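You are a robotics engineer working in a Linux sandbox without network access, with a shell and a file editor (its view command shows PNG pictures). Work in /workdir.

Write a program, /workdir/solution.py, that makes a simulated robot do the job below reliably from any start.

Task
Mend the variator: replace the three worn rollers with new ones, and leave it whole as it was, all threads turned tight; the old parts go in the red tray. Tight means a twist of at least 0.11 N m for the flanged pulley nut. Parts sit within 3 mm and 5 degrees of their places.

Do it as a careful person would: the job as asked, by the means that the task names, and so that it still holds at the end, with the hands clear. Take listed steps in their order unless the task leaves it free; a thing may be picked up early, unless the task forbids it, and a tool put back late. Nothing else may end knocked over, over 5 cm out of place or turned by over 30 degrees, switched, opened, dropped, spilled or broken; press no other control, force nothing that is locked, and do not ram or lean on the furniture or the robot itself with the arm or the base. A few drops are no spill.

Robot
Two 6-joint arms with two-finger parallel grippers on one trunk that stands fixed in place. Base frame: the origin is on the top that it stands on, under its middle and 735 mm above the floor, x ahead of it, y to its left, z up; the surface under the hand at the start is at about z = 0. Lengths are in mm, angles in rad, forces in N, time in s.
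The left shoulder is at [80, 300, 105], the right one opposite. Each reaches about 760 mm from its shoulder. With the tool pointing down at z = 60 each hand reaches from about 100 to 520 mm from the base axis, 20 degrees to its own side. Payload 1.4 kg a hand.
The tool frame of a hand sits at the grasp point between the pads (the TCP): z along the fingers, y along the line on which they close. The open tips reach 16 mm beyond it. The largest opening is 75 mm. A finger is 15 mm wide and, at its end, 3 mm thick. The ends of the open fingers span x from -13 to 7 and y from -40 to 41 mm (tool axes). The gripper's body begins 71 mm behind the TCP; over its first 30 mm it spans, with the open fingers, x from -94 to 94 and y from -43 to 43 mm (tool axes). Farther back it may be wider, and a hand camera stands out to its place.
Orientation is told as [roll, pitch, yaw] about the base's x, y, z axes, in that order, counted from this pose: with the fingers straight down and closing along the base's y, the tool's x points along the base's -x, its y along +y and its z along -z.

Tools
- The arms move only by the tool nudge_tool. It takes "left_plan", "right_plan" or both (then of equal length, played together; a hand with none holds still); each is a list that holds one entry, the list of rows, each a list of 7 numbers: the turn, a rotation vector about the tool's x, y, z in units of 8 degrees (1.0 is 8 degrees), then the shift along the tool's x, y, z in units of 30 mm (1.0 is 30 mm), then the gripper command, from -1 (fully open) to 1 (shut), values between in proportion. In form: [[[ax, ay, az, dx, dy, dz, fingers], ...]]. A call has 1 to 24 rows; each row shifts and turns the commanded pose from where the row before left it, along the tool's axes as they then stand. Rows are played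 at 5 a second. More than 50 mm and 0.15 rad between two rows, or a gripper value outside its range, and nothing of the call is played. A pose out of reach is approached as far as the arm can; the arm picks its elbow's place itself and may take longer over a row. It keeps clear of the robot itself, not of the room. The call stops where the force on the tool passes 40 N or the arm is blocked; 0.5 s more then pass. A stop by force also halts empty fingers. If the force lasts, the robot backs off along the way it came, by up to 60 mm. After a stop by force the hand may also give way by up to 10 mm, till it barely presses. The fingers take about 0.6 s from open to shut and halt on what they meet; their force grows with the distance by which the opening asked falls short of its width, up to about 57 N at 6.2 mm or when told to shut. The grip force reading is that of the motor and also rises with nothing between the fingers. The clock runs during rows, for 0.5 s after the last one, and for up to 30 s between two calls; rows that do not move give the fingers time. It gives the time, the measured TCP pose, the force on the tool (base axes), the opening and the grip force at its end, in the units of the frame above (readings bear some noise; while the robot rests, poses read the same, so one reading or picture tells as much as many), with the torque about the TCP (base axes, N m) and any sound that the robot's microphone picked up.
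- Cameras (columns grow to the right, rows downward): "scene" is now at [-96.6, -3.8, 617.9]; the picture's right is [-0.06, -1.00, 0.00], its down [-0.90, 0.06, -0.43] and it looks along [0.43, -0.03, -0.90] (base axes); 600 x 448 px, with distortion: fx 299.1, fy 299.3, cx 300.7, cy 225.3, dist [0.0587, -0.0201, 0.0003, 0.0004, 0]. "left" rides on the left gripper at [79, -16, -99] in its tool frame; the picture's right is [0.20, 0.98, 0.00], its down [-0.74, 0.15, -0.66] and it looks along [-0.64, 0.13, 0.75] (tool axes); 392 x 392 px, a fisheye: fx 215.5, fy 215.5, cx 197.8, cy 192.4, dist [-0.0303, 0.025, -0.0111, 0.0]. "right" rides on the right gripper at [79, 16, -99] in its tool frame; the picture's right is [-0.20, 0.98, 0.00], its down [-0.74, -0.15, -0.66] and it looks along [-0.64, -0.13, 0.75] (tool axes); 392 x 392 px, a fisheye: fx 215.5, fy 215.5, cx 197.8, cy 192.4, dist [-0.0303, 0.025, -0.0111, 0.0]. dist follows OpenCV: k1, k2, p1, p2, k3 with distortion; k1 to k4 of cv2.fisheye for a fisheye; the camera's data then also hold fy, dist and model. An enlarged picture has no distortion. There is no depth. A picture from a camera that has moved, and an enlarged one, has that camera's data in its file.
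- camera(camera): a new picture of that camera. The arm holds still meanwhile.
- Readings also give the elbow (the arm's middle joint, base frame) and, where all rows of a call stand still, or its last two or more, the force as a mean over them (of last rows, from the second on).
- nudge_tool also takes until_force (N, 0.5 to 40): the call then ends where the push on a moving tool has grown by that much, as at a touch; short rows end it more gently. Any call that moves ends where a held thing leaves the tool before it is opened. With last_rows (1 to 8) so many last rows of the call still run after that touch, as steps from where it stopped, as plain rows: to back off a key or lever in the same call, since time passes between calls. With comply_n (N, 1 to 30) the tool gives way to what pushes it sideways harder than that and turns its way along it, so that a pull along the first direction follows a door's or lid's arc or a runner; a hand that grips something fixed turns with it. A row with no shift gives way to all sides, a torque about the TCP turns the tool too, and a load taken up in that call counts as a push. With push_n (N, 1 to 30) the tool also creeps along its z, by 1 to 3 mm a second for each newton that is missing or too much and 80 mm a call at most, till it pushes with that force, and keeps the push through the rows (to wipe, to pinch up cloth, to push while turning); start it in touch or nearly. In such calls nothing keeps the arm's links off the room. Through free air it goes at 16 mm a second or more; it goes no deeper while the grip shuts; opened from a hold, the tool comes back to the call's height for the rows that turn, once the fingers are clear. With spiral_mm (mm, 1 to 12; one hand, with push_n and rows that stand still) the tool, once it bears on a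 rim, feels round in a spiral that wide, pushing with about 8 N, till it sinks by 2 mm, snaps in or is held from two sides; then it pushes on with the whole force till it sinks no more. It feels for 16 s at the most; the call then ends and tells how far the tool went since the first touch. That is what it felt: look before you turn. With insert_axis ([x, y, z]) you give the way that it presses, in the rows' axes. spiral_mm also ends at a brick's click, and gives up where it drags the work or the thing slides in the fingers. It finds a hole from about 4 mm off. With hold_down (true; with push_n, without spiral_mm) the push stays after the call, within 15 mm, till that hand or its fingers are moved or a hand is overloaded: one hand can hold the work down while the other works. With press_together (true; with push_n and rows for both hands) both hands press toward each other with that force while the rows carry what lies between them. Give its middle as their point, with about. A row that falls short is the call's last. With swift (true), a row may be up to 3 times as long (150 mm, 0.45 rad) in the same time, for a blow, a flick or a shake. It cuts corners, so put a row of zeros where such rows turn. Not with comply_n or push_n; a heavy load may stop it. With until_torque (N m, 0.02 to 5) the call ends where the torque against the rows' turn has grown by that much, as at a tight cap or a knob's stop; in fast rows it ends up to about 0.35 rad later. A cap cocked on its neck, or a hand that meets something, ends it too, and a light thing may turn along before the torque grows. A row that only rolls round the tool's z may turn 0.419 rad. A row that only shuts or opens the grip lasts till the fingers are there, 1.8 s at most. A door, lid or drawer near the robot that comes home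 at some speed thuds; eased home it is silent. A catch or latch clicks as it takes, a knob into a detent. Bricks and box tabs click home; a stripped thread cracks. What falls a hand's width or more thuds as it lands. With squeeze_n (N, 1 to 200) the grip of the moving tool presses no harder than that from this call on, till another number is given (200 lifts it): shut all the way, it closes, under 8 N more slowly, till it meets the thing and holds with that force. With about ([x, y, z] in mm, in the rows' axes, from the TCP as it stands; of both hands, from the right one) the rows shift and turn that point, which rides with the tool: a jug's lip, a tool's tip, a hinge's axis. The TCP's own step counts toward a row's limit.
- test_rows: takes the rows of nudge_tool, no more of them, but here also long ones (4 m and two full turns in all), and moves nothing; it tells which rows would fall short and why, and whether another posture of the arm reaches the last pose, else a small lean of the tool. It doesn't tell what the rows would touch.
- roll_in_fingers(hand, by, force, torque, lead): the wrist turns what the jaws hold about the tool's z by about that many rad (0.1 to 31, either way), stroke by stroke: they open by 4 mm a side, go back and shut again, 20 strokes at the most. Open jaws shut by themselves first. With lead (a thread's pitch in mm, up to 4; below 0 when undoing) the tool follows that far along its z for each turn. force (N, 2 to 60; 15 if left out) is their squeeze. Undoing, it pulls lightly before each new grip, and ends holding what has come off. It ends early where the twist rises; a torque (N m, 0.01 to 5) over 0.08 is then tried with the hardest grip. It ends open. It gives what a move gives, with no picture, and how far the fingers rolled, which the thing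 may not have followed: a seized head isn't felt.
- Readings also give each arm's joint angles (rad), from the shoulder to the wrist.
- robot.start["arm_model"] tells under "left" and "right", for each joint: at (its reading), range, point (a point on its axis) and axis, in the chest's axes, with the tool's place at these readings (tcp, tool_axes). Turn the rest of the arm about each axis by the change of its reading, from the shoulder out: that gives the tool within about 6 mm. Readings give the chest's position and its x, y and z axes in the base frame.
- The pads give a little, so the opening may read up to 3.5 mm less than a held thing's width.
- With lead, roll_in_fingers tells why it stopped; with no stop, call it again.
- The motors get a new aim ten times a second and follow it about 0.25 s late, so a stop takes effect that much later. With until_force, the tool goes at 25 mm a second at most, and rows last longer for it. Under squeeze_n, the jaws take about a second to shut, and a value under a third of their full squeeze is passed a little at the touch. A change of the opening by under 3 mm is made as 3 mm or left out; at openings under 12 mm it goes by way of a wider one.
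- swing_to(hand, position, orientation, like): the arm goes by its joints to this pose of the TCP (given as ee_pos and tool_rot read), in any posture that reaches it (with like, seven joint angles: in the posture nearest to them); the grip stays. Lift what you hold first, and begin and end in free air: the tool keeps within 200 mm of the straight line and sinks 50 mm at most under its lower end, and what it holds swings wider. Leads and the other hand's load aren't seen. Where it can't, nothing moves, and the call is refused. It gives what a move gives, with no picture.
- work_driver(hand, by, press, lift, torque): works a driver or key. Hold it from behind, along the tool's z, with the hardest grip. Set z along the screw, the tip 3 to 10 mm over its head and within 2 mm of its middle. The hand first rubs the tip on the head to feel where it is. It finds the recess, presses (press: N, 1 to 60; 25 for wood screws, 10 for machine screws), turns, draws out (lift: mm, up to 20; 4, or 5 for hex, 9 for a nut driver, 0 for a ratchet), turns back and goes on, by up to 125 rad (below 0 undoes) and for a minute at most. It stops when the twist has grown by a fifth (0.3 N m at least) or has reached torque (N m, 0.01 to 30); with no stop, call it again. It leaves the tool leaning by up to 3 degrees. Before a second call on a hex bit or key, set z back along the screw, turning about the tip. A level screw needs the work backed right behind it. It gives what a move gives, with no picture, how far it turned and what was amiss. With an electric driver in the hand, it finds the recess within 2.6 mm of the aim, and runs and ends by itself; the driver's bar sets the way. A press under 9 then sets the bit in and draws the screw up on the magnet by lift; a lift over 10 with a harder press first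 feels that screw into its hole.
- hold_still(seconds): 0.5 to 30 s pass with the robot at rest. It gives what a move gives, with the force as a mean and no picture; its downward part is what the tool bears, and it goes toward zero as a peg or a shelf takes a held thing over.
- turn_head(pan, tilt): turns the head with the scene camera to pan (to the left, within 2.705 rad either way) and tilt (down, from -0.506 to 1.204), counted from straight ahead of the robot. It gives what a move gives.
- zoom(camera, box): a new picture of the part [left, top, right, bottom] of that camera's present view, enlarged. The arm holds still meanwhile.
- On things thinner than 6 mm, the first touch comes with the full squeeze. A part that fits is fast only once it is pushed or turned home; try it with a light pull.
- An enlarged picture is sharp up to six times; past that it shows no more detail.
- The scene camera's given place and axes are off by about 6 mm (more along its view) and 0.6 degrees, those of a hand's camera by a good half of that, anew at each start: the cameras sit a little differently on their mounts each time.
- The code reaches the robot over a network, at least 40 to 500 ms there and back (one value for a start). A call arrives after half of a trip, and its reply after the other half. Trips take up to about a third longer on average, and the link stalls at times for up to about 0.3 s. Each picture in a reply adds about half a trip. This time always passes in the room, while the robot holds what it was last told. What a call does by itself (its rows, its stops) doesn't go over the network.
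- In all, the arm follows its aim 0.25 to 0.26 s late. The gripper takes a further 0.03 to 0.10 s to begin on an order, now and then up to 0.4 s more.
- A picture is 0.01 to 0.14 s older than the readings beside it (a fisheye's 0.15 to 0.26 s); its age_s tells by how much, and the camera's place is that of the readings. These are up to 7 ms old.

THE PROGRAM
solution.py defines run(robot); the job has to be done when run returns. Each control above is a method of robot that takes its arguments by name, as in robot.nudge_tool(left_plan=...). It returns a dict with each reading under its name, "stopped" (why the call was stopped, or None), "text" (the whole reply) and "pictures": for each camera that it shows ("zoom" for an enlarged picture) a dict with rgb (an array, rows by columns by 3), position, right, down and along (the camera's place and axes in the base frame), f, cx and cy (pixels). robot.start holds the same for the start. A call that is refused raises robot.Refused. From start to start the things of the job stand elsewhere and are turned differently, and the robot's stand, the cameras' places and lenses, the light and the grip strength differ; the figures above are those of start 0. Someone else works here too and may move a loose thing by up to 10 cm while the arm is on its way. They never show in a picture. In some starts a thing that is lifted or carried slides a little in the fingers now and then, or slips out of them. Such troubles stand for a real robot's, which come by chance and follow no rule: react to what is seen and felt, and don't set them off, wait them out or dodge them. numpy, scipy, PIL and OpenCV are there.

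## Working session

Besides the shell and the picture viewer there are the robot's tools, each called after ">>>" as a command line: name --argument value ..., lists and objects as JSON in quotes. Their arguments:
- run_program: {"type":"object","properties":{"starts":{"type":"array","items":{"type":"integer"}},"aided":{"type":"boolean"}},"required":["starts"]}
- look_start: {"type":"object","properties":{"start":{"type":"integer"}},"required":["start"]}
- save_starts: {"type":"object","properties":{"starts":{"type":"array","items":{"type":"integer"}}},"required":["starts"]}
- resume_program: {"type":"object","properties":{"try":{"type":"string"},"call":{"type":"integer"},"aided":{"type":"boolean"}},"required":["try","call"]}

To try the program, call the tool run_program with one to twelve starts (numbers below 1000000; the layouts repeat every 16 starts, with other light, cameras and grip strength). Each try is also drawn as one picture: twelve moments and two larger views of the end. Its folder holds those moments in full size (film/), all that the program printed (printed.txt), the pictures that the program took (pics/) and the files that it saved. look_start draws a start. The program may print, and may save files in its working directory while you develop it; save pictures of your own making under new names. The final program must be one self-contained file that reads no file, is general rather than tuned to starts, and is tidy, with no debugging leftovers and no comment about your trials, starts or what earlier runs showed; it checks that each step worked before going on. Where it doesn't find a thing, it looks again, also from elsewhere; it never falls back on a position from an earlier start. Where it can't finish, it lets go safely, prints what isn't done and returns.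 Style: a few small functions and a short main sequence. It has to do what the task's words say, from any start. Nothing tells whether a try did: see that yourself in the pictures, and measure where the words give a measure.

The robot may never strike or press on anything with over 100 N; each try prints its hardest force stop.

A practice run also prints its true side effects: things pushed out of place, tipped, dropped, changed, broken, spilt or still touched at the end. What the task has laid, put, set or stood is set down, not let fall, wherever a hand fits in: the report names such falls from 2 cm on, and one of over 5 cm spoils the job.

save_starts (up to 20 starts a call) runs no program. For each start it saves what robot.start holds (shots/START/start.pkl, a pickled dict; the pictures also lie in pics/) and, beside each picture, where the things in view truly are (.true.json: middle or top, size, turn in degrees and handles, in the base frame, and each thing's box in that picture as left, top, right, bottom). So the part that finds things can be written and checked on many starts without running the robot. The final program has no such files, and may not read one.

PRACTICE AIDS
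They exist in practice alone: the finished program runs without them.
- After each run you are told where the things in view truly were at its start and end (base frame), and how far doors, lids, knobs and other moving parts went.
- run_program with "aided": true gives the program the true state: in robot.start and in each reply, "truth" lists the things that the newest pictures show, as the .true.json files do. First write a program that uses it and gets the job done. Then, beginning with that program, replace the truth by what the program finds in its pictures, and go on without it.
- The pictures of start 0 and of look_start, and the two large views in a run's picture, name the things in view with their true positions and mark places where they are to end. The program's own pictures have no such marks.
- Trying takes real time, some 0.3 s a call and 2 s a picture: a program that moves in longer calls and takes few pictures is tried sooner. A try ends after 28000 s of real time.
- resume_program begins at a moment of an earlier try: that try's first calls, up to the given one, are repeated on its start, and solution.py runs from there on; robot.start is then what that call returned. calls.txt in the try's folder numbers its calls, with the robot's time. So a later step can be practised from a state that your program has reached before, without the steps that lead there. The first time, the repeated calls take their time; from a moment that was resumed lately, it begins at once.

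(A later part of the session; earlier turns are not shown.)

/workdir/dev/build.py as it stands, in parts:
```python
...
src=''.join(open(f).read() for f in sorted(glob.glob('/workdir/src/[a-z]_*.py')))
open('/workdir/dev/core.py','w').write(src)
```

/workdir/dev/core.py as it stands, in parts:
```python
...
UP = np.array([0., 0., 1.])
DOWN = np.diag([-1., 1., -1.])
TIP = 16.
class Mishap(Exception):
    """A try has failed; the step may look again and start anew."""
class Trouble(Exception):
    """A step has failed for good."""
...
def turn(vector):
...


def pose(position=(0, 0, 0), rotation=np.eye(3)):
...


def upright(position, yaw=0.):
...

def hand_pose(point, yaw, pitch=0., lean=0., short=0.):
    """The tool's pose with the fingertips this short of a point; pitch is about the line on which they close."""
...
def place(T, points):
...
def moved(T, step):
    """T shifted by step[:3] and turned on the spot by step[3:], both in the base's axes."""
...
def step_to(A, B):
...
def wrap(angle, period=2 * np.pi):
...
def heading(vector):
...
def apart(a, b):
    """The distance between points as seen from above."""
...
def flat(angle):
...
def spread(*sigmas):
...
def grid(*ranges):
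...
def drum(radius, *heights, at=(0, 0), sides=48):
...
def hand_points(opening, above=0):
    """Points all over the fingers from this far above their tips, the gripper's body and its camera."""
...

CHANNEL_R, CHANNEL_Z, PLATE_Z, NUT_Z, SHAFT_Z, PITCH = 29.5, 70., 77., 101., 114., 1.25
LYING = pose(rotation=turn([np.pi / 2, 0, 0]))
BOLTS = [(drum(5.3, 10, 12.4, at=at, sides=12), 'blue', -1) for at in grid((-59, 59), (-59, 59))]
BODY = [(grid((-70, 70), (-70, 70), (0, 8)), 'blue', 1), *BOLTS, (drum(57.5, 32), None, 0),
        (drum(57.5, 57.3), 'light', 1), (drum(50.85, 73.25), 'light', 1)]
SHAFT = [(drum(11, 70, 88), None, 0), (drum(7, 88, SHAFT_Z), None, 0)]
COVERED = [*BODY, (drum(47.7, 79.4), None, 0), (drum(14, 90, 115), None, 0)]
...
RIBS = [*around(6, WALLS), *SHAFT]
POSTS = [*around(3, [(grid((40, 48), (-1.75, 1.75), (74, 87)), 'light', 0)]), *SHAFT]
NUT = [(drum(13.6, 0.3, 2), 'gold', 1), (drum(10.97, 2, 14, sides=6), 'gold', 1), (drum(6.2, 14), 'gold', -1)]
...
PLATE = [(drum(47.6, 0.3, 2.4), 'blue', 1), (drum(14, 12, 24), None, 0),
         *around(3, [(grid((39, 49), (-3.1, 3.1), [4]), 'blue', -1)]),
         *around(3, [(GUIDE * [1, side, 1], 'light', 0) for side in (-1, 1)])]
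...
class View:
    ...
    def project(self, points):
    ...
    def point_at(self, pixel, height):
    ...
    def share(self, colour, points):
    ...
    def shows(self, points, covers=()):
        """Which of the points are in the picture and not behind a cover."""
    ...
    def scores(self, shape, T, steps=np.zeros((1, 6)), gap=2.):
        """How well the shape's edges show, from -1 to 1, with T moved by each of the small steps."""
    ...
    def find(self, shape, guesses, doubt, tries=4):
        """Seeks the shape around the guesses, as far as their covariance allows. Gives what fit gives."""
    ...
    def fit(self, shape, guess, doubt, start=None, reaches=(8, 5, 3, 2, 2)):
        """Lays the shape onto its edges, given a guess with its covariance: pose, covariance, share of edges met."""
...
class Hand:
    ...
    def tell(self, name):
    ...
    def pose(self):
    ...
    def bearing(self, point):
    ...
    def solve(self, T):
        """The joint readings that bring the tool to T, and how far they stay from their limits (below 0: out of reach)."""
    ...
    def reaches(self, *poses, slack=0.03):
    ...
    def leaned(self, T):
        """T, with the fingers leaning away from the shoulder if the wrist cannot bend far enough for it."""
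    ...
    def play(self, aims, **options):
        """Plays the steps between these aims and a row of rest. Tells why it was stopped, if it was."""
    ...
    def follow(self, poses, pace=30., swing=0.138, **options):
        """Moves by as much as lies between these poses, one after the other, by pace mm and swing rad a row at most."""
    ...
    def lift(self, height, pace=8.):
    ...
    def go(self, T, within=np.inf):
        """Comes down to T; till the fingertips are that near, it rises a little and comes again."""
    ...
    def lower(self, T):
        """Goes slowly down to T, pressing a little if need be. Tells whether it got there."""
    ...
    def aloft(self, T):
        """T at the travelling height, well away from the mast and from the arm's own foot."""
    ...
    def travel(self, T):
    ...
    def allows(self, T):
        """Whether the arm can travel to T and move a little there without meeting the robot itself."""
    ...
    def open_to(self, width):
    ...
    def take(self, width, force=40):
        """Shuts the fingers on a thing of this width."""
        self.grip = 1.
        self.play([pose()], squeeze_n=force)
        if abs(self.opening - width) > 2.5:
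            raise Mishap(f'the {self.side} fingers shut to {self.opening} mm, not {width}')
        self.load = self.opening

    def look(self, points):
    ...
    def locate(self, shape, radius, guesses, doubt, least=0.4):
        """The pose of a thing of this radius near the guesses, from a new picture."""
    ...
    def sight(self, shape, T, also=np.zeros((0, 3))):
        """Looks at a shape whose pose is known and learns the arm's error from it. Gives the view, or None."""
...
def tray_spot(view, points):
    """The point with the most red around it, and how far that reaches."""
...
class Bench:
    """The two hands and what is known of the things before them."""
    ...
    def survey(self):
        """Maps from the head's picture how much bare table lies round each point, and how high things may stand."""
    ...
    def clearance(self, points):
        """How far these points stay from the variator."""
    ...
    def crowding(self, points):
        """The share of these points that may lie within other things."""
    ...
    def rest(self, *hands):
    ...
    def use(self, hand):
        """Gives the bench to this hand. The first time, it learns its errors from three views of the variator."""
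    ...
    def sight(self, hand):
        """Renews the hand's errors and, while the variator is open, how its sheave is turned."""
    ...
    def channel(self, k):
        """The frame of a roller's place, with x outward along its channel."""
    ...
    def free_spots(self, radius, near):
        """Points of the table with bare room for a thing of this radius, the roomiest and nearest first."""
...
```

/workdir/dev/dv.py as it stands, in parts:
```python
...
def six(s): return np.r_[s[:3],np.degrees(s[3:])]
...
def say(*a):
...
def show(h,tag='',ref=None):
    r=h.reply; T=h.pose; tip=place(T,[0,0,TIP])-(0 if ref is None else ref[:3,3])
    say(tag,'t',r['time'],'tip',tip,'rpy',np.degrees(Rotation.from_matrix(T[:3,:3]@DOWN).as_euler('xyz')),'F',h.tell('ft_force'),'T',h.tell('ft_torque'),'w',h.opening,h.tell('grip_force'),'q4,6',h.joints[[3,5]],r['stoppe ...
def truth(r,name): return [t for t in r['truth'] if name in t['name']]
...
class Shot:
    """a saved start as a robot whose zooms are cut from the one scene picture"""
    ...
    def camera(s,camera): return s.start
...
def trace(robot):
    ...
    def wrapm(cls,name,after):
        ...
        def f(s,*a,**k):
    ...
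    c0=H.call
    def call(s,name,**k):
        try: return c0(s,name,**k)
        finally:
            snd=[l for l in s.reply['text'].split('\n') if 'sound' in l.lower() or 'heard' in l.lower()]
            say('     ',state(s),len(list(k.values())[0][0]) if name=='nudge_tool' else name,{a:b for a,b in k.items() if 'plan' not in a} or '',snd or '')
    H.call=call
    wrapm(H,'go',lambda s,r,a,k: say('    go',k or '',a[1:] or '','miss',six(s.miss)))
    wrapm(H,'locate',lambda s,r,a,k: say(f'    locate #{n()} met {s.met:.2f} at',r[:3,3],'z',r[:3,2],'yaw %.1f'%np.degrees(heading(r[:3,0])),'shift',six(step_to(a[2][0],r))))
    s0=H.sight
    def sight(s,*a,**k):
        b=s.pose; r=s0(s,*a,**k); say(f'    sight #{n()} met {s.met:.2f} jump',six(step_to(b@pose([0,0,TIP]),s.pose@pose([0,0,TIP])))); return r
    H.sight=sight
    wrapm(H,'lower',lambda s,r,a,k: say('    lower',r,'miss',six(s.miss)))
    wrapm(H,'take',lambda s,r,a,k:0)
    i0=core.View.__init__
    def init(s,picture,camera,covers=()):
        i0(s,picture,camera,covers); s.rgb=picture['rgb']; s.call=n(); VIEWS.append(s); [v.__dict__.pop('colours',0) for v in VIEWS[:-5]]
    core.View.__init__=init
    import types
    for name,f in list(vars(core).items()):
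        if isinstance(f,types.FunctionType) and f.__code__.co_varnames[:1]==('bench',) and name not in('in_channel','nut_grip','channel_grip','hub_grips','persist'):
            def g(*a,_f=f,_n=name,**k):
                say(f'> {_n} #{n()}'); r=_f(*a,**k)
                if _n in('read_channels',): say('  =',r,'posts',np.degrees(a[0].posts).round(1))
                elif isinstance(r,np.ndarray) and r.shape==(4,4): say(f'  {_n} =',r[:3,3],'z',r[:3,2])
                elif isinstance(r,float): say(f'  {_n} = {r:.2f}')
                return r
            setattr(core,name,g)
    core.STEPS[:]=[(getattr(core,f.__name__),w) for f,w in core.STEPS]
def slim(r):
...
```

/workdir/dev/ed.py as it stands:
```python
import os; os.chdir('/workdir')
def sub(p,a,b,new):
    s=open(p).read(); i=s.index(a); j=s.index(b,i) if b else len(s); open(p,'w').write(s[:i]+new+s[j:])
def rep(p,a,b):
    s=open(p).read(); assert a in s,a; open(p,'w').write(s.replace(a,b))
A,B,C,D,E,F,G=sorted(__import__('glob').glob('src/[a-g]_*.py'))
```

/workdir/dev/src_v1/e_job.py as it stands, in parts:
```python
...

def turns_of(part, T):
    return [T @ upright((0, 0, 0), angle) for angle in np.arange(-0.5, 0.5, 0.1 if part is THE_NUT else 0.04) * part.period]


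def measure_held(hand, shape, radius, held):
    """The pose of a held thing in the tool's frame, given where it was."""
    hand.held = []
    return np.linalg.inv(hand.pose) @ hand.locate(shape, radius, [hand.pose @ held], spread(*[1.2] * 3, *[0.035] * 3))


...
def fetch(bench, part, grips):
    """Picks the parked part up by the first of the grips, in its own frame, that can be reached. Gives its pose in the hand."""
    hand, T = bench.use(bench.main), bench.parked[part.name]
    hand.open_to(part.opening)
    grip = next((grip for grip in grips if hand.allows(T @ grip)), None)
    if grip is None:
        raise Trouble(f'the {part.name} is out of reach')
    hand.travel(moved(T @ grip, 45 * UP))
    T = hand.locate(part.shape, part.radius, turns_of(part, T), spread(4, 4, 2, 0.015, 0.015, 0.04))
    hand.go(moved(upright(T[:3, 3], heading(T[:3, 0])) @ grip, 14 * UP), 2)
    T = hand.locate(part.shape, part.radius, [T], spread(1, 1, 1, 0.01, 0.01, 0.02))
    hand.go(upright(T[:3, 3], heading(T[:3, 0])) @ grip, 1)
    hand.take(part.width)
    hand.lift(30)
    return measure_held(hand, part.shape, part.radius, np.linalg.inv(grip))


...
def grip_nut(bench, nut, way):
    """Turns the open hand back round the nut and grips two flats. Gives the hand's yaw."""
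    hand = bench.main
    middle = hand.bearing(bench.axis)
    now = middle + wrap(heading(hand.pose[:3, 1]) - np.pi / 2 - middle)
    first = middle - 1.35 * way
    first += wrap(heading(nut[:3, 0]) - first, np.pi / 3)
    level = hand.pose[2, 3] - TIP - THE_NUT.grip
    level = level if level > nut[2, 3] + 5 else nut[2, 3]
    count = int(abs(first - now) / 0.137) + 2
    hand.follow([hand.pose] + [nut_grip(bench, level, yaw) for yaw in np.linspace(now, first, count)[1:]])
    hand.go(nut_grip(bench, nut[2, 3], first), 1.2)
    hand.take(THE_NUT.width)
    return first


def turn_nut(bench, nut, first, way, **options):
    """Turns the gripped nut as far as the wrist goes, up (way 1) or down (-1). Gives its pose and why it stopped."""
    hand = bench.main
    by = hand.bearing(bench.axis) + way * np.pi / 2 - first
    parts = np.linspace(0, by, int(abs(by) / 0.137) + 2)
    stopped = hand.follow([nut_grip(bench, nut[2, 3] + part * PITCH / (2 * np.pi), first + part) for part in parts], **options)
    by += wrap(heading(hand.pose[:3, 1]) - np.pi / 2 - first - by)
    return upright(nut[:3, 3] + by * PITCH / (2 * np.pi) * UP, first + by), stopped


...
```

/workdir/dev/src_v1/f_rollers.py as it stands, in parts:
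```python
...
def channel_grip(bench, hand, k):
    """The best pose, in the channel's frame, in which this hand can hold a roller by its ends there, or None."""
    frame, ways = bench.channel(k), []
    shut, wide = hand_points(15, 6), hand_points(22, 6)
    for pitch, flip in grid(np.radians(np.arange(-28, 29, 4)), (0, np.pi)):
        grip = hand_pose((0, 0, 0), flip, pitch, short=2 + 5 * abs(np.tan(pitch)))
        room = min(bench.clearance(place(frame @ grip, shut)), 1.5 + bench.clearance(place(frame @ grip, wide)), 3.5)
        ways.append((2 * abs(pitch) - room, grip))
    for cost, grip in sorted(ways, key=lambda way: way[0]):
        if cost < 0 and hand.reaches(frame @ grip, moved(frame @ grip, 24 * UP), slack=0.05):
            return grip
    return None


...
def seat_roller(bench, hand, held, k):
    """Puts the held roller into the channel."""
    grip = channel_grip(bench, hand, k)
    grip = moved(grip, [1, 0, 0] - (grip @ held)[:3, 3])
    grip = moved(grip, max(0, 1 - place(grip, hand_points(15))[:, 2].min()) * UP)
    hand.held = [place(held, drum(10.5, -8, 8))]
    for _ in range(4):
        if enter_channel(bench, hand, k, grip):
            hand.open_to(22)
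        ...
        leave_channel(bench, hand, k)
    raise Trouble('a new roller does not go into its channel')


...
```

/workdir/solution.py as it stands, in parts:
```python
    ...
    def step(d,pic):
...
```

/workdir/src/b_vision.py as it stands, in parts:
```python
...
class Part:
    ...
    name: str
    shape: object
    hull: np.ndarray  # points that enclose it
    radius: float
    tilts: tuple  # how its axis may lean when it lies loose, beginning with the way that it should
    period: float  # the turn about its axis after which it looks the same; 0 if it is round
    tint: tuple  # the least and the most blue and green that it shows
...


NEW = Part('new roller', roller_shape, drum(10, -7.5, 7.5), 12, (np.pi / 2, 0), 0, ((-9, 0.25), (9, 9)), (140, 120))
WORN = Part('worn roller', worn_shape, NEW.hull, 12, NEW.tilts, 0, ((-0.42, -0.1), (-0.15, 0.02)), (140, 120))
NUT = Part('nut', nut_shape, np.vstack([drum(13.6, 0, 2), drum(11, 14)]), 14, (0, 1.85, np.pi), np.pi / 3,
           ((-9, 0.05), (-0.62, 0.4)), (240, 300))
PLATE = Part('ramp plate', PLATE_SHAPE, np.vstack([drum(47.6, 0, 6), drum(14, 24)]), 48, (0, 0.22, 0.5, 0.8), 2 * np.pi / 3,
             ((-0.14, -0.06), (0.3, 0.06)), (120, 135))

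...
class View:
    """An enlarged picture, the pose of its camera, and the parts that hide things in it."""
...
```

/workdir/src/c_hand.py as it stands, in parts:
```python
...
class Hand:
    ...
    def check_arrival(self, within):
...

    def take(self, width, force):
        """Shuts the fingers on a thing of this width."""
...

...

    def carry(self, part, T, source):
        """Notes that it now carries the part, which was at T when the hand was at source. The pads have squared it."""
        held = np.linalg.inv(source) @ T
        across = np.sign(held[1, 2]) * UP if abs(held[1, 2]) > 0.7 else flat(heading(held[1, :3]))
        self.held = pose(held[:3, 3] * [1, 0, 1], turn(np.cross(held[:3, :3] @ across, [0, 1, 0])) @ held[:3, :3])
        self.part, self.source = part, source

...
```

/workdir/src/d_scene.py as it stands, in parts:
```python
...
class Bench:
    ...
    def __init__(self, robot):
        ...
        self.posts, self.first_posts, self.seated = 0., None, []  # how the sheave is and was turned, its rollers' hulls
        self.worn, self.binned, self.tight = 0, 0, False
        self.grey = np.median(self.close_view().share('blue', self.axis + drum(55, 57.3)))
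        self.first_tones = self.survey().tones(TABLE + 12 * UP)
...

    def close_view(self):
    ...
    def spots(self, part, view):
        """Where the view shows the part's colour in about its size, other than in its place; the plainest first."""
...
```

```bash
cd /workdir; rm src/e_job.py src/f_rollers.py
cat > src/e_carry.py <<'EOF'

# ---------------------------------------------------------------- loose parts

def identify(view, part, at):
    """The pose of the part whose colour the view shows at this point, or None."""
    ray, fits = (at - view.camera[:3, 3]) / np.linalg.norm(at - view.camera[:3, 3]), []
    for tilt in part.tilts:
        guesses, sway = [], 0.04 if tilt == part.tilts[0] else 0.08
        for yaw in np.radians(np.arange(0, 360, 15)) if 0 < tilt < np.pi else [0]:
            T = upright((0, 0, 0), yaw) @ pose(rotation=turn([tilt, 0, 0]))
            hull = place(T, part.hull)
            middle = view.point_at(view.project(at), at[2] - 12 + hull[:, 2].mean() - hull[:, 2].min())
            guesses.append(moved(T, middle - hull.mean(0)))
        doubt = spread(*[1 + part.radius / 10] * 3, sway, sway, 0.15)
        doubt[:3, :3] += 25 * np.outer(ray, ray)
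        T, _, met = view.find(part.shape, guesses, doubt)
        if part.period:
            T, _, met = view.find(part.shape, turns_of(part, T), doubt)
        fits.append((met, T))
    met, T = max(fits, key=lambda fit: fit[0] + 0.05 * (fit is fits[0]))
    return T if met > 0.5 else None


def seek(bench, part):
    """The pose of a loose part, or None. The hands look where it was laid, where the head sees it, then everywhere."""
    places = [*bench.laid.get(part, ()), *bench.spots(part, bench.survey()), *bench.spots(part, bench.close_view()),
              *grid((130, 320), (-90, 90, -250, 250), [12])]
    visited = []
    while places and len(visited) < 16:
        at = places.pop(0)
        visited.append(at)
        hand = bench.use(min(bench.hands, key=lambda hand: apart(hand.pivots[0], at) - 120 * (hand in bench.takers)))
        with suppress(Mishap):
            hand.travel(hand.aloft(hand_pose(np.clip(at, -330, 350), hand.bearing(at))))
            view = hand.look(at + drum(part.radius + 35, 0, sides=8))
            for spot in sorted(bench.spots(part, view), key=lambda spot: apart(spot, at))[:2] + [at]:
                if (T := identify(view, part, spot)) is not None:
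                    return T
            around_it = bench.spots(part, hand.look(at + drum(150, 0, sides=8)))
            places[:0] = [spot for spot in around_it[:2] if apart(visited, spot).min() > 20]
    return None


def holds(bench, part, T):
    """Where fingers can close on the part: the point that their tips aim at, how short they stay, yaw and width."""
    if part is PLATE:
        ahead = heading(T[:3, 0]) - bench.posts + bench.main.bearing(bench.axis)
        return [(place(T, HUB_GRIP * UP), 0, ahead + aside + k * part.period, part.width)
                for aside in (-1.4, 1.4) for k in range(3)]
    if part is NUT and T[2, 2] > 0.7:
        return [(place(T, NUT_GRIP * UP), 0, heading(T[:3, 0]) + k * part.period, part.width) for k in range(6)]
    lies = abs(T[2, 2]) < 0.7
    yaws = heading(T[:3, 2]) + np.array([0, np.pi]) if lies else np.arange(12) * np.pi / 6
    by_ends = [(T[:3, 3], 1.5, yaw + np.pi / 2, part.width) for yaw in yaws if lies and part is not NUT]
    return by_ends + [(T[:3, 3], -2, yaw, np.ptp(part.hull[:, 0]) - 0.7) for yaw in yaws]


def askew(part, held, pitch=0.):
    """How far a held part is from the way it should lie, with the hand at this pitch."""
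    return abs(np.arccos((turn([0, pitch, 0]) @ DOWN @ held[:3, 2])[2].clip(-1, 1)) - part.tilts[0])


def best_pitch(part, held):
    return min(np.radians(np.arange(-38, 29, 2)), key=lambda pitch: askew(part, held, pitch) + 0.1 * abs(pitch))


def fit_for_work(bench, hand, part, held, width):
    return hand in bench.takers and abs(width - part.width) < 2.3 and askew(part, held) < 0.1


def grips(bench, part, T):
    """Ways to grip a loose part, the best first: the hand, its pose and the width."""
    bench.level(place(T, 1.3 * part.hull))
    floor, ways = place(T, part.hull)[:, 2].min(), []
    for point, short, yaw, width in holds(bench, part, T):
        whole, upper = np.vstack([hand_points(width + PLAY), hand_points(width)]), hand_points(width + PLAY, 22)
        for pitch, lean in np.radians(grid((0, 6, -6, 12, -12, 20, -20, 27, -27, -38), (0, 8, -8, 16, -16))):
            G = hand_pose(point, yaw, pitch, lean, short)
            if any(min(bench.clearance(points), points[:, 2].min() - floor + 1) < room
                   for points, room in ((place(G, upper), 9), (place(G, whole), 2))):
                continue
            held = squared(np.linalg.inv(G) @ T)
            cost = 4 * askew(part, held, best_pitch(part, held)) + abs(pitch) + 2 * abs(lean)
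            cost += 30 * bench.crowding(place(G, whole))
            cost += 0.8 * sum(np.linalg.norm(step_to(old, G) / [25, 25, 25, 0.3, 0.3, 0.3]) < 1 for old in bench.tried)
            for hand in bench.hands:
                effort = apart(hand.pivots[0], point) / 1500 + 0.02 * abs(wrap(yaw - hand.bearing(point)))
                ways.append((cost + effort + 1.5 * (not fit_for_work(bench, hand, part, held, width)), hand, G, width))
    return [way[1:] for way in sorted(ways, key=lambda way: way[0])]


def pick(bench, part, T):
    """Picks up the loose part at T and gives the hand that has it."""
    for hand, G, width in grips(bench, part, T):
        if hand.reaches(G, moved(G, 32 * UP)) and bench.use(hand).allows(G):
            break
    else:
        raise Mishap(f'the {part.name} is out of reach')
    bench.tried.append(G)
    hand.open_to(width + PLAY)
    hand.travel(moved(G, 40 * UP))
    for height, doubt in ((16, spread(3, 3, 2.5, 0.04, 0.04, 0.1)), (0, spread(1, 1, 1.2, 0.03, 0.03, 0.04))):
        seen = hand.locate(part, [T], doubt)
        G, T = upright(seen[:3, 3], step_to(T, seen)[5]) @ pose(-T[:3, 3]) @ G, seen
        hand.go(moved(G, height * UP), 2 if height else 1.2)
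    hand.take(width)
    hand.carry(part, T, hand.pose)
    bench.laid.pop(part, None)
    hand.lift(32)
    hand.check_arrival(15)
    hand.measure_held()
    return hand


def set_down(hand, G):
    hand.travel(moved(G, 22 * UP))
    hand.go(moved(G, 8 * UP))
    hand.lower(moved(G, -1 * UP))
    hand.open_to(hand.load + PLAY)
    hand.lift(30)


def resting_places(bench, hand):
    """Poses in which the hand can lay its part on the bare table, as near to the way it should lie as the grip allows."""
    part, pitch, points = hand.part, best_pitch(hand.part, hand.held), hand_points(hand.load + PLAY)
    bench.survey()
    for spot in bench.free_spots(part.radius, part.aside * np.sign(hand.pivots[0, :2]))[:150]:
        if any(taker.reaches(hand_pose(spot + 30 * UP, taker.bearing(spot))) for taker in bench.takers):
            for angle in (0, 0.8, -0.8, 1.5, -1.5):
                G = hand_pose(spot, hand.bearing(spot) + angle, pitch)
                hull = place(G @ hand.held, part.hull)
                G = moved(G, spot - [*hull.mean(0)[:2], min(hull[:, 2].min(), place(G, points)[:, 2].min() - 2)])
                if not bench.crowding(place(G, points)) and bench.clearance(place(G, points)) > 15 and hand.allows(G):
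                    yield G


def set_aside(bench, hand):
    """Lays the carried part on the table. If the head shows no room, even with the arm out of its way, it goes back."""
    hand.measure_held()
    G = next(resting_places(bench, hand), None)
    if G is None:
        bench.rest(hand)
        G = next(resting_places(bench, hand), hand.source)
    bench.laid[hand.part] = [np.r_[(G @ hand.held)[:2, 3], 12]]
    set_down(hand, G)


def found(bench, part):
    T = seek(bench, part)
    if T is None:
        raise Mishap(f'the {part.name} was not found')
    return T


def fetch(bench, part):
    """Picks up the loose part and gives the hand. If the grip is unfit for the work, the part is only laid better."""
    hand = pick(bench, part, found(bench, part))
    if fit_for_work(bench, hand, part, hand.held, hand.load):
        bench.tried.clear()
        return hand
    return set_aside(bench, hand)


def clear_away(bench, part):
    """Tells whether the loose part lies clear of the variator, and moves it if not."""
    T = found(bench, part)
    return apart(T[:3, 3], bench.axis) > 58 + part.radius or set_aside(bench, pick(bench, part, T))


def free_hands(bench):
    """Lays down what is still carried, lets go of the rest, and takes the hands out of the head's view."""
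    for hand in bench.hands:
        if hand.grip == 1 and not hand.part:
            hand.open_to(hand.wide)
        if apart(hand.pose[:3, 3], bench.axis) < 70 and hand.pose[2, 3] < 135:
            hand.lift(138 - hand.pose[2, 3], 4)
        if hand.part:
            set_aside(bench, hand)
        bench.rest(hand)

EOF
cat > src/f_job.py <<'EOF'

# ---------------------------------------------------------------- the rollers
# Each step of the job is one try: it looks first, tells if the step is done, and else does the next piece of it.

def read_channels(bench):
    """Which of the six channels the head sees with a 'new' roller, a 'worn' one or 'none'; None if they are covered."""
    view, channels, before = bench.close_view(), dict(new=[], worn=[], none=[]), bench.posts

    def best(shape, angles):
        return max(angles, key=lambda angle: view.scores(shape, upright(bench.axis, angle), gap=1.5)[0])

    walls = best(RIBS, np.radians(np.arange(0, 60, 0.4)))
    bench.posts += wrap(best(POSTS, (walls, walls + np.pi / 3)) - before, 2 * np.pi / 3)
    for k in range(6):
        points = place(bench.channel(k), grid(np.arange(-5, 6), np.arange(-5, 6), [7]))
        points = points[view.shows(points, [bench.axis + part[0] for part in SHAFT])]
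        green, blue = (np.median(view.share(colour, points)) for colour in ('green', 'blue'))
        channels['new' if green > 0.25 else 'worn' if blue < bench.grey - 0.16 else 'none'].append(k)
    if not channels['new']:
        bench.posts = before
        return None
    bench.seated = [place(bench.channel(k) @ LYING, 1.3 * NEW.hull) for k in channels['new'] + channels['worn']]
    bench.first_posts = bench.posts if bench.first_posts is None else bench.first_posts
    return channels


def open_channels(bench):
    channels = read_channels(bench)
    if not channels:
        raise Mishap('the channels were not seen')
    return channels


def channel_grip(bench, hand, k):
    """The best pose, in the channel's frame, in which this hand can hold a roller by its ends there, or None."""
    frame, ways = bench.channel(k), []
    shut, wide = hand_points(15, 6), hand_points(22, 6)
    for pitch, flip in grid(np.radians(np.arange(-28, 29, 4)), (0, np.pi)):
        grip = hand_pose((0, 0, 0), flip, pitch, short=2 + 5 * abs(np.tan(pitch)))
        room = min(bench.clearance(place(frame @ grip, shut)), 1.5 + bench.clearance(place(frame @ grip, wide)), 3.5)
        ways.append((2 * abs(pitch) - room, grip))
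    for cost, grip in sorted(ways, key=lambda way: way[0]):
        if cost < 0 and hand.reaches(frame @ grip, moved(frame @ grip, 24 * UP), slack=0.05):
            return grip
    return None


def ways_in(bench, hands, channels):
    """The pairs of a hand and a channel that it can work in."""
    ways = [(hand, k) for hand in hands for k in channels if channel_grip(bench, hand, k) is not None]
    if not ways:
        raise Mishap('a channel is out of reach')
    return ways


def enter_channel(bench, hand, k):
    """Brings the fingers, with or without a roller, down into the channel. Tells whether they got there."""
    grip = channel_grip(bench, hand, k)
    if grip is None:
        raise Mishap('a channel is out of reach')
    hand.travel(bench.channel(k) @ pose([6, 0, 32]) @ grip)
    if hand.part:
        hand.measure_held()
        grip = moved(grip, [1, 0, 0] - (grip @ hand.held)[:3, 3])
        grip = moved(grip, max(0, 1 - place(grip, hand_points(15))[:, 2].min()) * UP)
    for height, near in ((22, 2), (14.5, 0.8)):
        T, _, met = bench.sight(hand).find(RIBS, [upright(bench.axis, bench.posts)], spread(*[0.2] * 3, 1e-3, 1e-3, 0.08))
        bench.posts += wrap(heading(T[:3, 0]) - bench.posts) * (met > 0.4)
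        hand.go(bench.channel(k) @ pose(height * UP) @ grip, near)
    return hand.lower(bench.channel(k) @ grip)


def leave_channel(bench, hand, k):
    hand.lift(16, 6)
    hand.follow([hand.pose, hand.leaned(moved(hand.pose, 16 * UP + 6 * bench.channel(k)[:3, 0]))], 8)


def lay_in_tray(bench, hand, spot):
    """Lays the carried roller down in the tray, which the head saw at the spot."""
    for pitch in np.arange(0, -0.7, -0.1):
        if hand.reaches(hand_pose(spot + 50 * UP, hand.bearing(spot), pitch)):
            break
    hand.travel(hand_pose(spot + 110 * UP, hand.bearing(spot), pitch))
    spot = tray_spot(hand.look(spot + drum(170, 0, sides=8)))
    G = hand_pose([*spot[:2], 15], hand.bearing(spot), pitch, short=2)
    hand.follow([hand.pose, moved(G, 35 * UP)])
    hand.go(G)
    hand.open_to(hand.load + 12)
    bench.binned += 1
    hand.lift(40, 15)


def take_out_worn_rollers(bench):
    worn = open_channels(bench)['worn']
    if not worn and bench.binned >= 3:
        return True
    tray = tray_spot(bench.survey())
    hands = sorted(bench.hands, key=lambda hand: apart(hand.pivots[0], tray))
    bench.takers = hands[:1]
    if len(worn) + bench.binned < 3:
        T = seek(bench, WORN)
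        if T is None:
            bench.binned += 1
            return print('A worn roller that slipped is not on the table; it may not be in the tray.')
        hand = pick(bench, WORN, T)
    else:
        hand, k = ways_in(bench, hands, worn)[0]
        bench.use(hand).open_to(22)
        enter_channel(bench, hand, k)
        hand.take(WORN.width)
        hand.carry(WORN, bench.channel(k) @ LYING, hand.pose)
        leave_channel(bench, hand, k)
    return lay_in_tray(bench, hand, tray) if hand in bench.takers else set_aside(bench, hand)


def put_in_new_rollers(bench):
    channels = open_channels(bench)
    if len(channels['new']) == 6:
        return True
    ways = dict(reversed(ways_in(bench, bench.hands, channels['none'])))
    bench.takers = list(ways)
    if hand := fetch(bench, NEW):
        for _ in range(3):
            if enter_channel(bench, hand, ways[hand]):
                hand.open_to(22)
                return leave_channel(bench, hand, ways[hand])
            leave_channel(bench, hand, ways[hand])
        raise Mishap('a new roller does not go into its channel')
    return False


# ---------------------------------------------------------------- the ramp plate and the nut

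def on_shaft(bench, part, *heights):
    """The part's pose on the shaft, at about one of these heights, as the hand above it sees it; or None."""
    bench.sight(bench.main)
    guesses = [T for height in heights for T in turns_of(part, upright(bench.axis + height * UP))]
    return bench.main.spot(part, guesses, spread(0.5, 0.5, 1.5, 0.01, 0.01, 0.06))


def look_at_shaft(bench, part):
    """Brings the open hand over the shaft and gives the pose of the part on it, or None."""
    hand = bench.use(bench.main)
    hand.open_to(part.width + PLAY)
    hand.travel(hand_pose(bench.axis + (NUT_Z + 26) * UP, hand.bearing(bench.axis) - 1.35))
    return on_shaft(bench, part, *(NUT_Z if part is NUT else PLATE_Z) + np.arange(0, 13, 4))


def put_over_shaft(bench, seat, entry):
    """Lowers the carried part over the shaft, from the entry's height to its seat."""
    hand = bench.main

    def at(height):
        return moved(seat, (height - seat[2, 3]) * UP) @ np.linalg.inv(hand.held)

    hand.travel(at(SHAFT_Z + 8))
    for _ in range(4):
        hand.measure_held()
        for height, near in ((entry + 7, 1.5), (entry + 4, 0.7)):
            bench.sight(hand)
            hand.go(at(height), near)
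        if hand.lower(at(seat[2, 3])):
            hand.part = None
            return
        hand.lift(entry + 8 - (hand.pose @ hand.held)[2, 3])
    raise Mishap(f'the {hand.part.name} does not go over the shaft')


def lift_plate(bench, plate):
    """Takes the plate off the shaft by its hub and sets it aside."""
    hand = bench.main
    ways = [hand_pose(bench.axis + (plate[2, 3] + HUB_GRIP) * UP, hand.bearing(bench.axis) + angle) for angle in (-1.4, 1.4)]
    G = max(ways, key=lambda G: min(0.1, hand.solve(moved(G, 32 * UP))[1]))
    hand.travel(moved(G, 32 * UP))
    for height in (12, 0):
        bench.sight(hand)
        hand.go(moved(G, height * UP), 1.2)
    hand.take(PLATE.width)
    hand.carry(PLATE, plate, hand.pose)
    hand.lift(PLATE_Z + 32 - plate[2, 3], 4)
    set_aside(bench, hand)


def take_off_plate(bench):
    plate = None if read_channels(bench) else look_at_shaft(bench, PLATE)
    return clear_away(bench, PLATE) if plate is None else lift_plate(bench, plate)


def put_on_plate(bench):
    hand, bench.takers = bench.main, [bench.main]
    plate = None if read_channels(bench) else look_at_shaft(bench, PLATE)
    if plate is not None:
        return plate[2, 3] < PLATE_Z + 2.5 or lift_plate(bench, plate)
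    if fetch(bench, PLATE):
        seats = [upright(bench.axis + PLATE_Z * UP, bench.posts + k * PLATE.period) for k in range(3)]
        seat = max(seats, key=lambda seat: hand.solve(moved(seat, 32 * UP) @ np.linalg.inv(hand.held))[1])
        put_over_shaft(bench, seat, SHAFT_Z - 10)
        if abs(bench.first_posts - bench.posts) > 0.025:
            hand.follow([hand.pose, moved(hand.pose, np.r_[np.zeros(5), bench.first_posts - bench.posts])], swing=0.03)
            bench.posts = bench.first_posts
        hand.open_to(PLATE.width + PLAY)
    return False


def nut_grip(bench, height, yaw):
    return hand_pose(bench.axis + (height + NUT_GRIP) * UP, yaw)


def grip_nut(bench, nut, way):
    """Turns the open hand back round the nut and grips two flats. Gives the hand's yaw."""
    hand = bench.main
    middle = hand.bearing(bench.axis)
    now = middle + wrap(heading(hand.pose[:3, 1]) - np.pi / 2 - middle)
    first = middle - 1.35 * way
    first += wrap(heading(nut[:3, 0]) - first, NUT.period)
    level = hand.pose[2, 3] - TIP - NUT_GRIP
    level = level if level > nut[2, 3] + 5 else nut[2, 3]
    count = int(abs(first - now) / 0.137) + 2
    hand.follow([hand.pose] + [nut_grip(bench, level, yaw) for yaw in np.linspace(now, first, count)[1:]])
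    hand.go(nut_grip(bench, nut[2, 3], first), 1.2)
    hand.take(NUT.width)
    return first


def turn_nut(bench, nut, first, way, **options):
    """Turns the gripped nut as far as the wrist goes, up (way 1) or down (-1). Gives its pose and why it stopped."""
    hand, lead = bench.main, PITCH / (2 * np.pi)
    by = hand.bearing(bench.axis) + way * np.pi / 2 - first
    angles = np.linspace(0, by, int(abs(by) / 0.137) + 2)
    stopped = hand.follow([nut_grip(bench, nut[2, 3] + lead * angle, first + angle) for angle in angles], **options)
    by += wrap(heading(hand.pose[:3, 1]) - np.pi / 2 - first - by)
    return upright(nut[:3, 3] + lead * by * UP, first + by), stopped


def comes_off(hand, nut):
    """Pulls lightly at the gripped nut, and lifts it off if it follows."""
    before = hand.pose
    hand.lift(5)
    if hand.pose[2, 3] < before[2, 3] + 2.5:
        hand.follow([moved(before, 5 * UP), before])
        return False
    hand.carry(NUT, nut, before)
    hand.lift(20, 5)
    return True


def resists(hand):
    """Twists the gripped nut on in small steps and tells whether it bears TIGHT."""
    for _ in range(5):
        hand.play([pose(), upright((0, 0, 0), 0.04)])
        if hand.tell('ft_torque')[2] > TIGHT:
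            return True
    return False


def take_off_nut(bench):
    hand, nut = bench.main, look_at_shaft(bench, NUT)
    if nut is None:
        return clear_away(bench, NUT)
    for stroke in range(24):
        nut, _ = turn_nut(bench, nut, grip_nut(bench, nut, 1), 1)
        if nut[2, 3] > THREAD_Z - 1 and comes_off(hand, nut):
            return set_aside(bench, hand)
        hand.open_to(NUT.width + PLAY)
        if stroke % 4 == 0 and (nut := on_shaft(bench, NUT, nut[2, 3])) is None:
            break
    raise Mishap('the nut has not come off')


def start_nut(bench):
    """Sets the nut on the shaft and gives it a first half turn."""
    if hand := fetch(bench, NUT):
        first = hand.bearing(bench.axis) + np.pi / 2
        yaw = heading((hand_pose((0, 0, 0), first) @ hand.held)[:3, 0])
        put_over_shaft(bench, upright(bench.axis + THREAD_Z * UP, yaw), SHAFT_Z)
        turn_nut(bench, hand.pose @ hand.held, first, -1, until_torque=0.25)
        hand.open_to(NUT.width + PLAY)


def screw_on_nut(bench):
    hand, nut = bench.main, look_at_shaft(bench, NUT)
    if nut is None:
        return start_nut(bench)
    if bench.tight:
        if nut[2, 3] > NUT_Z + 3:
            raise Trouble('the nut is stuck above its seat')
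        return True
    for stroke in range(24):
        near = nut[2, 3] < NUT_Z + 1.5
        nut, stopped = turn_nut(bench, nut, grip_nut(bench, nut, -1), -1, swing=0.05 if near else 0.138, until_torque=0.25)
        bench.tight = bool(stopped) and resists(hand)
        hand.open_to(NUT.width + PLAY)
        if bench.tight:
            return False
        if (stroke % 4 == 3 or near or stopped) and (nut := on_shaft(bench, NUT, nut[2, 3])) is None:
            break
    raise Mishap('the nut has not got tight')

EOF
cat > src/g_main.py <<'EOF'

# ---------------------------------------------------------------- the job

STEPS = [(take_off_nut, 'take the nut off'), (take_off_plate, 'take the ramp plate off'),
         (take_out_worn_rollers, 'lay the worn rollers in the tray'), (put_in_new_rollers, 'put the new rollers in'),
         (put_on_plate, 'put the ramp plate on'), (screw_on_nut, 'screw the nut tight')]


def persist(bench, step):
    """Tries the step, with free hands each time, till it is seen to be done."""
    mishaps = 0
    for _ in range(20):
        try:
            free_hands(bench)
            if step(bench):
                return
        except (Mishap, bench.robot.Refused, ValueError) as mishap:
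            print(f'A try failed: {mishap}.')
            mishaps += 1
            if mishaps == 7:
                break
    raise Trouble('too many tries failed')


def run(robot):
    bench, left = None, list(STEPS)
    try:
        bench = Bench(robot)
        while left:
            persist(bench, left[0][0])
            left.pop(0)
        print('The variator is mended.')
    except (Trouble, robot.Refused) as trouble:
        print(f'Stopped: {trouble}. Not done: {", ".join(words for _, words in left)}.')
    for _ in range(3 if bench else 0):
        with suppress(Mishap, robot.Refused, ValueError):
            free_hands(bench)
EOF
python3 - <<'EOF'
import sys; sys.path.insert(0,'/workdir/dev')
from ed import *
rep(B,"CHANNEL_R, CHANNEL_Z, PLATE_Z, NUT_Z, SHAFT_Z, PITCH = 29.5, 70., 77., 101., 114., 1.25\n",
"""CHANNEL_R, CHANNEL_Z, PLATE_Z, NUT_Z, SHAFT_Z, PITCH = 29.5, 70., 77., 101., 114., 1.25
THREAD_Z = 109.  # the nut's foot where its thread takes
NUT_GRIP, HUB_GRIP = 6.5, 14.5  # the fingertips' height above the foot of the nut and of the plate
SPARE = 14.  # by how much the fingers open wider than a part
TIGHT = 0.3  # N m as read: the 0.11 that is asked, with room for the wrist's friction
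""")
rep(B,"    radius: float\n","    radius: float\n    width: float  # what the fingers read when they hold it for the work\n")
rep(B,"7.5), 12, (np.pi","7.5), 12, 14.4, (np.pi")
rep(B,"NEW.hull, 12, NEW","NEW.hull, 12, 14.4, NEW")
rep(B,"14)]), 14, (0, 1.85","14)]), 14, 18.3, (0, 1.85")
rep(B,"24)]), 48, (0, 0.22, 0.5, 0.8), 2 * np.pi / 3,\n             (","24)]), 48, 27.6, (0, 0.22, 0.5, 0.8),\n             2 * np.pi / 3, (")
rep(B,"""def turns_of(part, T):""",'''def squared(held):
    """A part's pose in the hand, once the pads have centred it and turned it square to them."""
    across = np.sign(held[1, 2]) * UP if abs(held[1, 2]) > 0.7 else flat(heading(held[1, :3]))
    return pose(held[:3, 3] * [1, 0, 1], turn(np.cross(held[:3, :3] @ across, [0, 1, 0])) @ held[:3, :3])


def turns_of(part, T):''')
sub(C,"    def carry(self","    def measure_held",'''    def carry(self, part, T, source):
        """Notes that it now carries the part, which was at T when the hand was at source."""
        self.part, self.held, self.source = part, squared(np.linalg.inv(source) @ T), source

''')
rep(C,"def take(self, width, force):","def take(self, width):")
rep(C,"squeeze_n=force","squeeze_n=40")
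rep(D,"        self.worn, self.binned, self.tight = 0, 0, False\n","        self.laid, self.binned, self.tight = {}, 0, False  # where parts were laid, worn rollers in the tray, the nut\n")
for p in (E,F):
    s=open(p).read().replace('+ PLAY','+ SPARE'); open(p,'w').write(s)
EOF
python3 dev/build.py; cd dev; python3 -c "import core"; python3 -m pyflakes core.py 2>&1 | head; wc -l core.py; sed -n 1,20p t29.py
```

```text
python3.13: No module named pyflakes
1345 core.py
from dv import *
import re,glob
for run in sorted(glob.glob('/workdir/runs/01[78]*')):
    run=run.split('/')[-1]; V=vws(run); txt=open(f'/workdir/runs/{run}/dbg.txt').read()
    m=re.search(r'see_nut = \[(.*?)\]',txt); ax=np.array(m[1].split(),float)*[1,1,0]
    cls={'new':[],'worn':[],'none':[]}; fits=[]
    for m in re.finditer(r'> find_posts #(\d+)\n.*\n  = (\{.*\}) posts (\S+)',txt):
        v=V[int(m[1])]; ch=eval(m[2]); p=np.radians(float(m[3]))
        for c,ks in ch.items():
            for k in ks:
                F=upright(ax,p+np.radians(30+60*k))@pose([CHANNEL_R,0,CHANNEL_Z])
                P=place(F,grid(np.arange(-5,6),np.arange(-5,6),[7])); P=P[v.shows(P,[ax+s[0] for s in SHAFT])]
                cls[c].append([np.median(v.share(q,P)) for q in('green','blue')])
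                if c=='new':
                    v.covers=[ax+s[0] for s in SHAFT]+[place(F,grid((-14,20),(s*8.7,s*10.9),(-15,-.5))) for s in (-1,1)]
                    T,_,met=v.find(lambda e:roller(e)[:1],[F@LYING],spread(2,2,.5,.08,.08,.08)); d=step_to(LYING,np.linalg.inv(F)@T); fits.append([met,*np.abs(six(d))]); v.covers=[]
    S=V[[k for k in V if V[k].rgb.shape[1]==600][2]]; wood=[np.median(S.share(q,cells((60,-200),(360,200)))) for q in('green','blue')]
    print(run[4:],*[f'{c} g[{np.min(a,0)[0]:.2f},{np.max(a,0)[0]:.2f}] b[{np.min(a,0)[1]:.2f},{np.max(a,0)[1]:.2f}]' for c,a in cls.items()],'wood',np.round(wood,2),'\n      fit min met %.2f'%np.min(fits,0)[0],'max',np.max(fits,0)[1:].round(1))
```

```bash
cd /workdir; python3 - <<'EOF'
import sys; sys.path.insert(0,'/workdir/dev')
from ed import *
sub('dev/dv.py',"    wrapm(H,'locate'","    s0=H.sight","""    f0=core.View.find; MET=[0]
    def find(s,*a,**k):
        r=f0(s,*a,**k); MET[0]=r[2]; return r
    core.View.find=find
    wrapm(H,'spot',lambda s,r,a,k: say(f'    spot {a[0].name} #{n()} met {MET[0]:.2f}',*(['None'] if r is None else ['at',r[:3,3].round(1),'z',r[:3,2],'yaw %.1f'%np.degrees(heading(r[:3,0])),'shift',six(step_to(a[1][0],r)).round(1)])))
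    wrapm(H,'measure_held',lambda s,r,a,k: say('    held',s.held[:3,3],'z',s.held[:3,2]))
    wrapm(core.Bench,'spots',lambda s,r,a,k: say(f'    spots {a[0].name} #{n()}',[p.round().astype(int).tolist() for p in r]))
    i1=core.identify
    def identify(view,part,at):
        r=i1(view,part,at); say(f'    identify {part.name} #{view.call} at',at.round(),*(['None'] if r is None else ['->',r[:3,3].round(1),'z',r[:3,2]])); return r
    core.identify=identify
""")
rep('dev/dv.py',"met {s.met:.2f} jump","met {MET[0]:.2f} jump")
sub('dev/dv.py',"        if isinstance(f,types.FunctionType)","    core.STEPS","""        if isinstance(f,types.FunctionType) and (f.__code__.co_varnames[:1]==('bench',) or name in('comes_off','resists')) and name not in('nut_grip','channel_grip','persist','holds','fit_for_work','open_channels','found','resting_places'):
            def g(*a,_f=f,_n=name,**k):
                say(f'> {_n}',*[x.name for x in a if isinstance(x,core.Part)],f'#{n()}')
                try: r=_f(*a,**k)
                except Exception as e:
                    if _n in [f.__name__ for f,_ in S0]+['free_hands']: say('!!!',_n,repr(e),'' if isinstance(e,core.Mishap) else traceback.format_exc())
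                    raise
                if _n=='read_channels': say('  =',r,'posts',np.degrees(a[0].posts).round(1),'grey',round(float(a[0].grey),2))
                elif _n=='grips': say('  =',len(r),[(h.side[0],w,np.degrees(Rotation.from_matrix(G[:3,:3]@DOWN).as_euler('xyz')).round().tolist()) for h,G,w in r[:3]])
                elif isinstance(r,np.ndarray) and r.shape==(4,4): say(f'  {_n} =',r[:3,3],'z',r[:3,2],'yaw %.1f'%np.degrees(heading(r[:3,0])))
                elif isinstance(r,(bool,np.bool_)): say(f'  {_n} = {r}')
                return r
            setattr(core,name,g)
""")
rep('dev/dv.py',"    import types\n","    import types; S0=list(core.STEPS)\n")
EOF
cat > dev/t30.py <<'EOF'
from dv import *
import time
for k in range(16):
    r=Shot(k); b=Bench(r); tr=[t for t in r.truth if t['name']=='green roller']
    P=np.array([t.get('middle') or t.get('top') for t in tr]); P=P[apart(P,b.axis)>50]
    s=b.spots(NEW,b.overview)
    print(k,'grey %.2f'%b.grey,[(p[:2].round().astype(int).tolist(),int(apart(P,p).min())) for p in s],len(P),[len(b.spots(q,b.overview)) for q in(NUT,PLATE,WORN)],[[p.round().tolist() for p in b.spots(q,b.close_view())] for q in(NEW,NUT,PLATE,WORN)])
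EOF
cd dev; python3 t30.py 2>&1 | head -30 | cut -c1-260
```

```text
Traceback (most recent call last):
  File "/workdir/dev/t30.py", line 5, in <module>
    P=np.array([t.get('middle') or t.get('top') for t in tr]); P=P[apart(P,b.axis)>50]
                                                                   ~~~~~^^^^^^^^^^
  File "/workdir/dev/core.py", line 90, in apart
    return np.linalg.norm(np.asarray(a)[..., :2] - np.asarray(b)[..., :2], axis=-1)
                          ~~~~~~~~~~~~~~~~~~~~~~~^~~~~~~~~~~~~~~~~~~~~~~~
TypeError: unsupported operand type(s) for -: 'NoneType' and 'float'
```

```bash
cd /workdir/dev; python3 -c "
from dv import *
r=Shot(0); print([t for t in r.truth if t['name']=='green roller'][0]); print(r.truth[0])"
```

```text
{'name': 'green roller', 'centre': [348.0, 93.0, 10.0], 'size': [20.0, 15.0, 20.0], 'yaw': -156.0, 'tilt': 0, 'foot_top_z': [0.0, 20.0], 'box': [244, 165, 254, 174]}
{'name': 'finned sheave', 'centre': [225.0, 30.0, 33.0], 'size': [115.0, 115.0, 23.0], 'yaw': -90.0, 'tilt': 0, 'foot_top_z': [21.0, 44.0], 'box': [250, 209, 301, 233]}
```

```bash
cd /workdir/dev; sed -i "s/t.get('middle') or t.get('top')/t['centre']/" t30.py; python3 t30.py 2>&1 | head -30 | cut -c1-260
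```

```text
0 grey 0.01 [([314, 132], 25), ([48, 62], 17), ([326, 88], 22)] 3 [0, 0, 0] [[[314.0, 132.0, 12.0], [326.0, 88.0, 12.0]], [[214.0, 28.0, 85.0]], [], []]
1 grey 0.05 [([312, 58], 15), ([94, 86], 14), ([142, 164], 11)] 3 [0, 0, 0] [[[310.0, 58.0, 12.0]], [], [], [[192.0, -68.0, 12.0], [255.0, 30.0, 85.0], [255.0, 9.0, 85.0], [208.0, -82.0, 12.0], [244.0, -11.0, 85.0]]]
2 grey 0.09 [([404, 52], 18), ([106, 26], 15), ([348, 122], 10)] 3 [0, 0, 0] [[[404.0, 52.0, 12.0]], [[266.0, -21.0, 85.0]], [], [[240.0, -126.0, 12.0], [238.0, -98.0, 12.0]]]
3 grey 0.03 [([370, 212], 19), ([114, 238], 14), ([138, 46], 17)] 3 [0, 0, 0] [[], [[270.0, 41.0, 85.0]], [], [[307.0, 59.0, 85.0], [307.0, 22.0, 85.0], [282.0, 85.0, 85.0], [293.0, 6.0, 85.0]]]
4 grey 0.00 [([148, 212], 19), ([308, -35], 71), ([112, 36], 18)] 3 [0, 0, 0] [[[308.0, -35.0, 85.0]], [[264.0, -19.0, 85.0]], [], [[301.0, -16.0, 85.0], [292.0, 7.0, 85.0], [292.0, -48.0, 85.0]]]
5 grey -0.00 [([300, 160], 18), ([334, -120], 20), ([136, 172], 13)] 3 [0, 0, 0] [[[334.0, -120.0, 12.0]], [[266.0, -22.0, 85.0]], [], [[299.0, -29.0, 85.0], [324.0, 40.0, 12.0], [290.0, -54.0, 85.0], [296.0, -2.0, 85.0], [444.0, 54.0, 12.0]]]
6 grey 0.07 [([252, 210], 19), ([200, 208], 19), ([126, -56], 23)] 3 [0, 0, 0] [[], [[262.0, -19.0, 85.0]], [], [[230.0, -112.0, 12.0], [248.0, -126.0, 12.0], [297.0, -23.0, 85.0]]]
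7 grey 0.03 [([346, 168], 16), ([68, 164], 11), ([92, 26], 11)] 3 [0, 0, 0] [[], [[219.0, 30.0, 85.0]], [], [[194.0, -48.0, 12.0], [254.0, 39.0, 85.0], [256.0, 16.0, 85.0]]]
8 grey 0.04 [([128, -74], 13), ([100, 104], 14), ([362, 6], 18)] 3 [0, 0, 0] [[], [[270.0, -124.0, 85.0]], [], [[301.0, -130.0, 85.0]]]
9 grey 0.02 [([60, 12], 15), ([302, 112], 18), ([230, 260], 24)] 3 [0, 0, 0] [[[302.0, 112.0, 12.0]], [[220.0, 28.0, 85.0]], [], [[252.0, 39.0, 85.0], [234.0, 76.0, 85.0]]]
10 grey 0.08 [([146, 100], 8), ([152, 50], 10), ([138, -40], 9)] 3 [0, 0, 0] [[], [[278.0, 22.0, 85.0]], [], [[250.0, -60.0, 12.0], [274.0, -58.0, 12.0], [226.0, -58.0, 12.0], [446.0, 98.0, 12.0], [310.0, 2.0, 85.0]]]
11 grey 0.04 [([124, -42], 22), ([72, 136], 21), ([344, 52], 24)] 3 [0, 0, 0] [[[342.0, 52.0, 12.0]], [[262.0, -23.0, 85.0]], [], [[294.0, -33.0, 85.0], [296.0, -12.0, 85.0], [238.0, -98.0, 12.0], [273.0, -69.0, 85.0], [287.0, -53.0, 85.0]]]
12 grey 0.03 [([286, 188], 8), ([58, 126], 15), ([142, 238], 23)] 3 [0, 0, 0] [[[286.0, 184.0, 12.0]], [], [], [[254.0, 26.0, 85.0], [278.0, -40.0, 12.0], [190.0, -52.0, 12.0], [252.0, 5.0, 85.0]]]
13 grey -0.03 [([278, 160], 3), ([392, 224], 13), ([370, -50], 10)] 3 [0, 0, 0] [[[370.0, -50.0, 12.0], [278.0, 160.0, 12.0]], [[275.0, 30.0, 85.0]], [], [[309.0, 28.0, 85.0], [304.0, 47.0, 85.0], [288.0, 74.0, 85.0], [306.0, 5.0, 85.0]]]
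14 grey 0.07 [([358, -62], 4), ([108, 98], 4), ([80, 14], 5)] 3 [0, 0, 0] [[[358.0, -62.0, 12.0]], [[227.0, -75.0, 85.0]], [], [[202.0, -156.0, 12.0], [226.0, -152.0, 12.0], [266.0, -78.0, 85.0], [257.0, -100.0, 85.0], [264.0, -57.0, 85.0]]]
15 grey 0.08 [([392, 54], 22), ([46, 120], 19), ([136, 44], 20)] 3 [0, 0, 0] [[[392.0, 54.0, 12.0]], [[263.0, 26.0, 85.0]], [], [[234.0, -60.0, 12.0], [294.0, 35.0, 85.0], [434.0, 172.0, 12.0], [296.0, 9.0, 85.0], [273.0, 74.0, 85.0]]]
```

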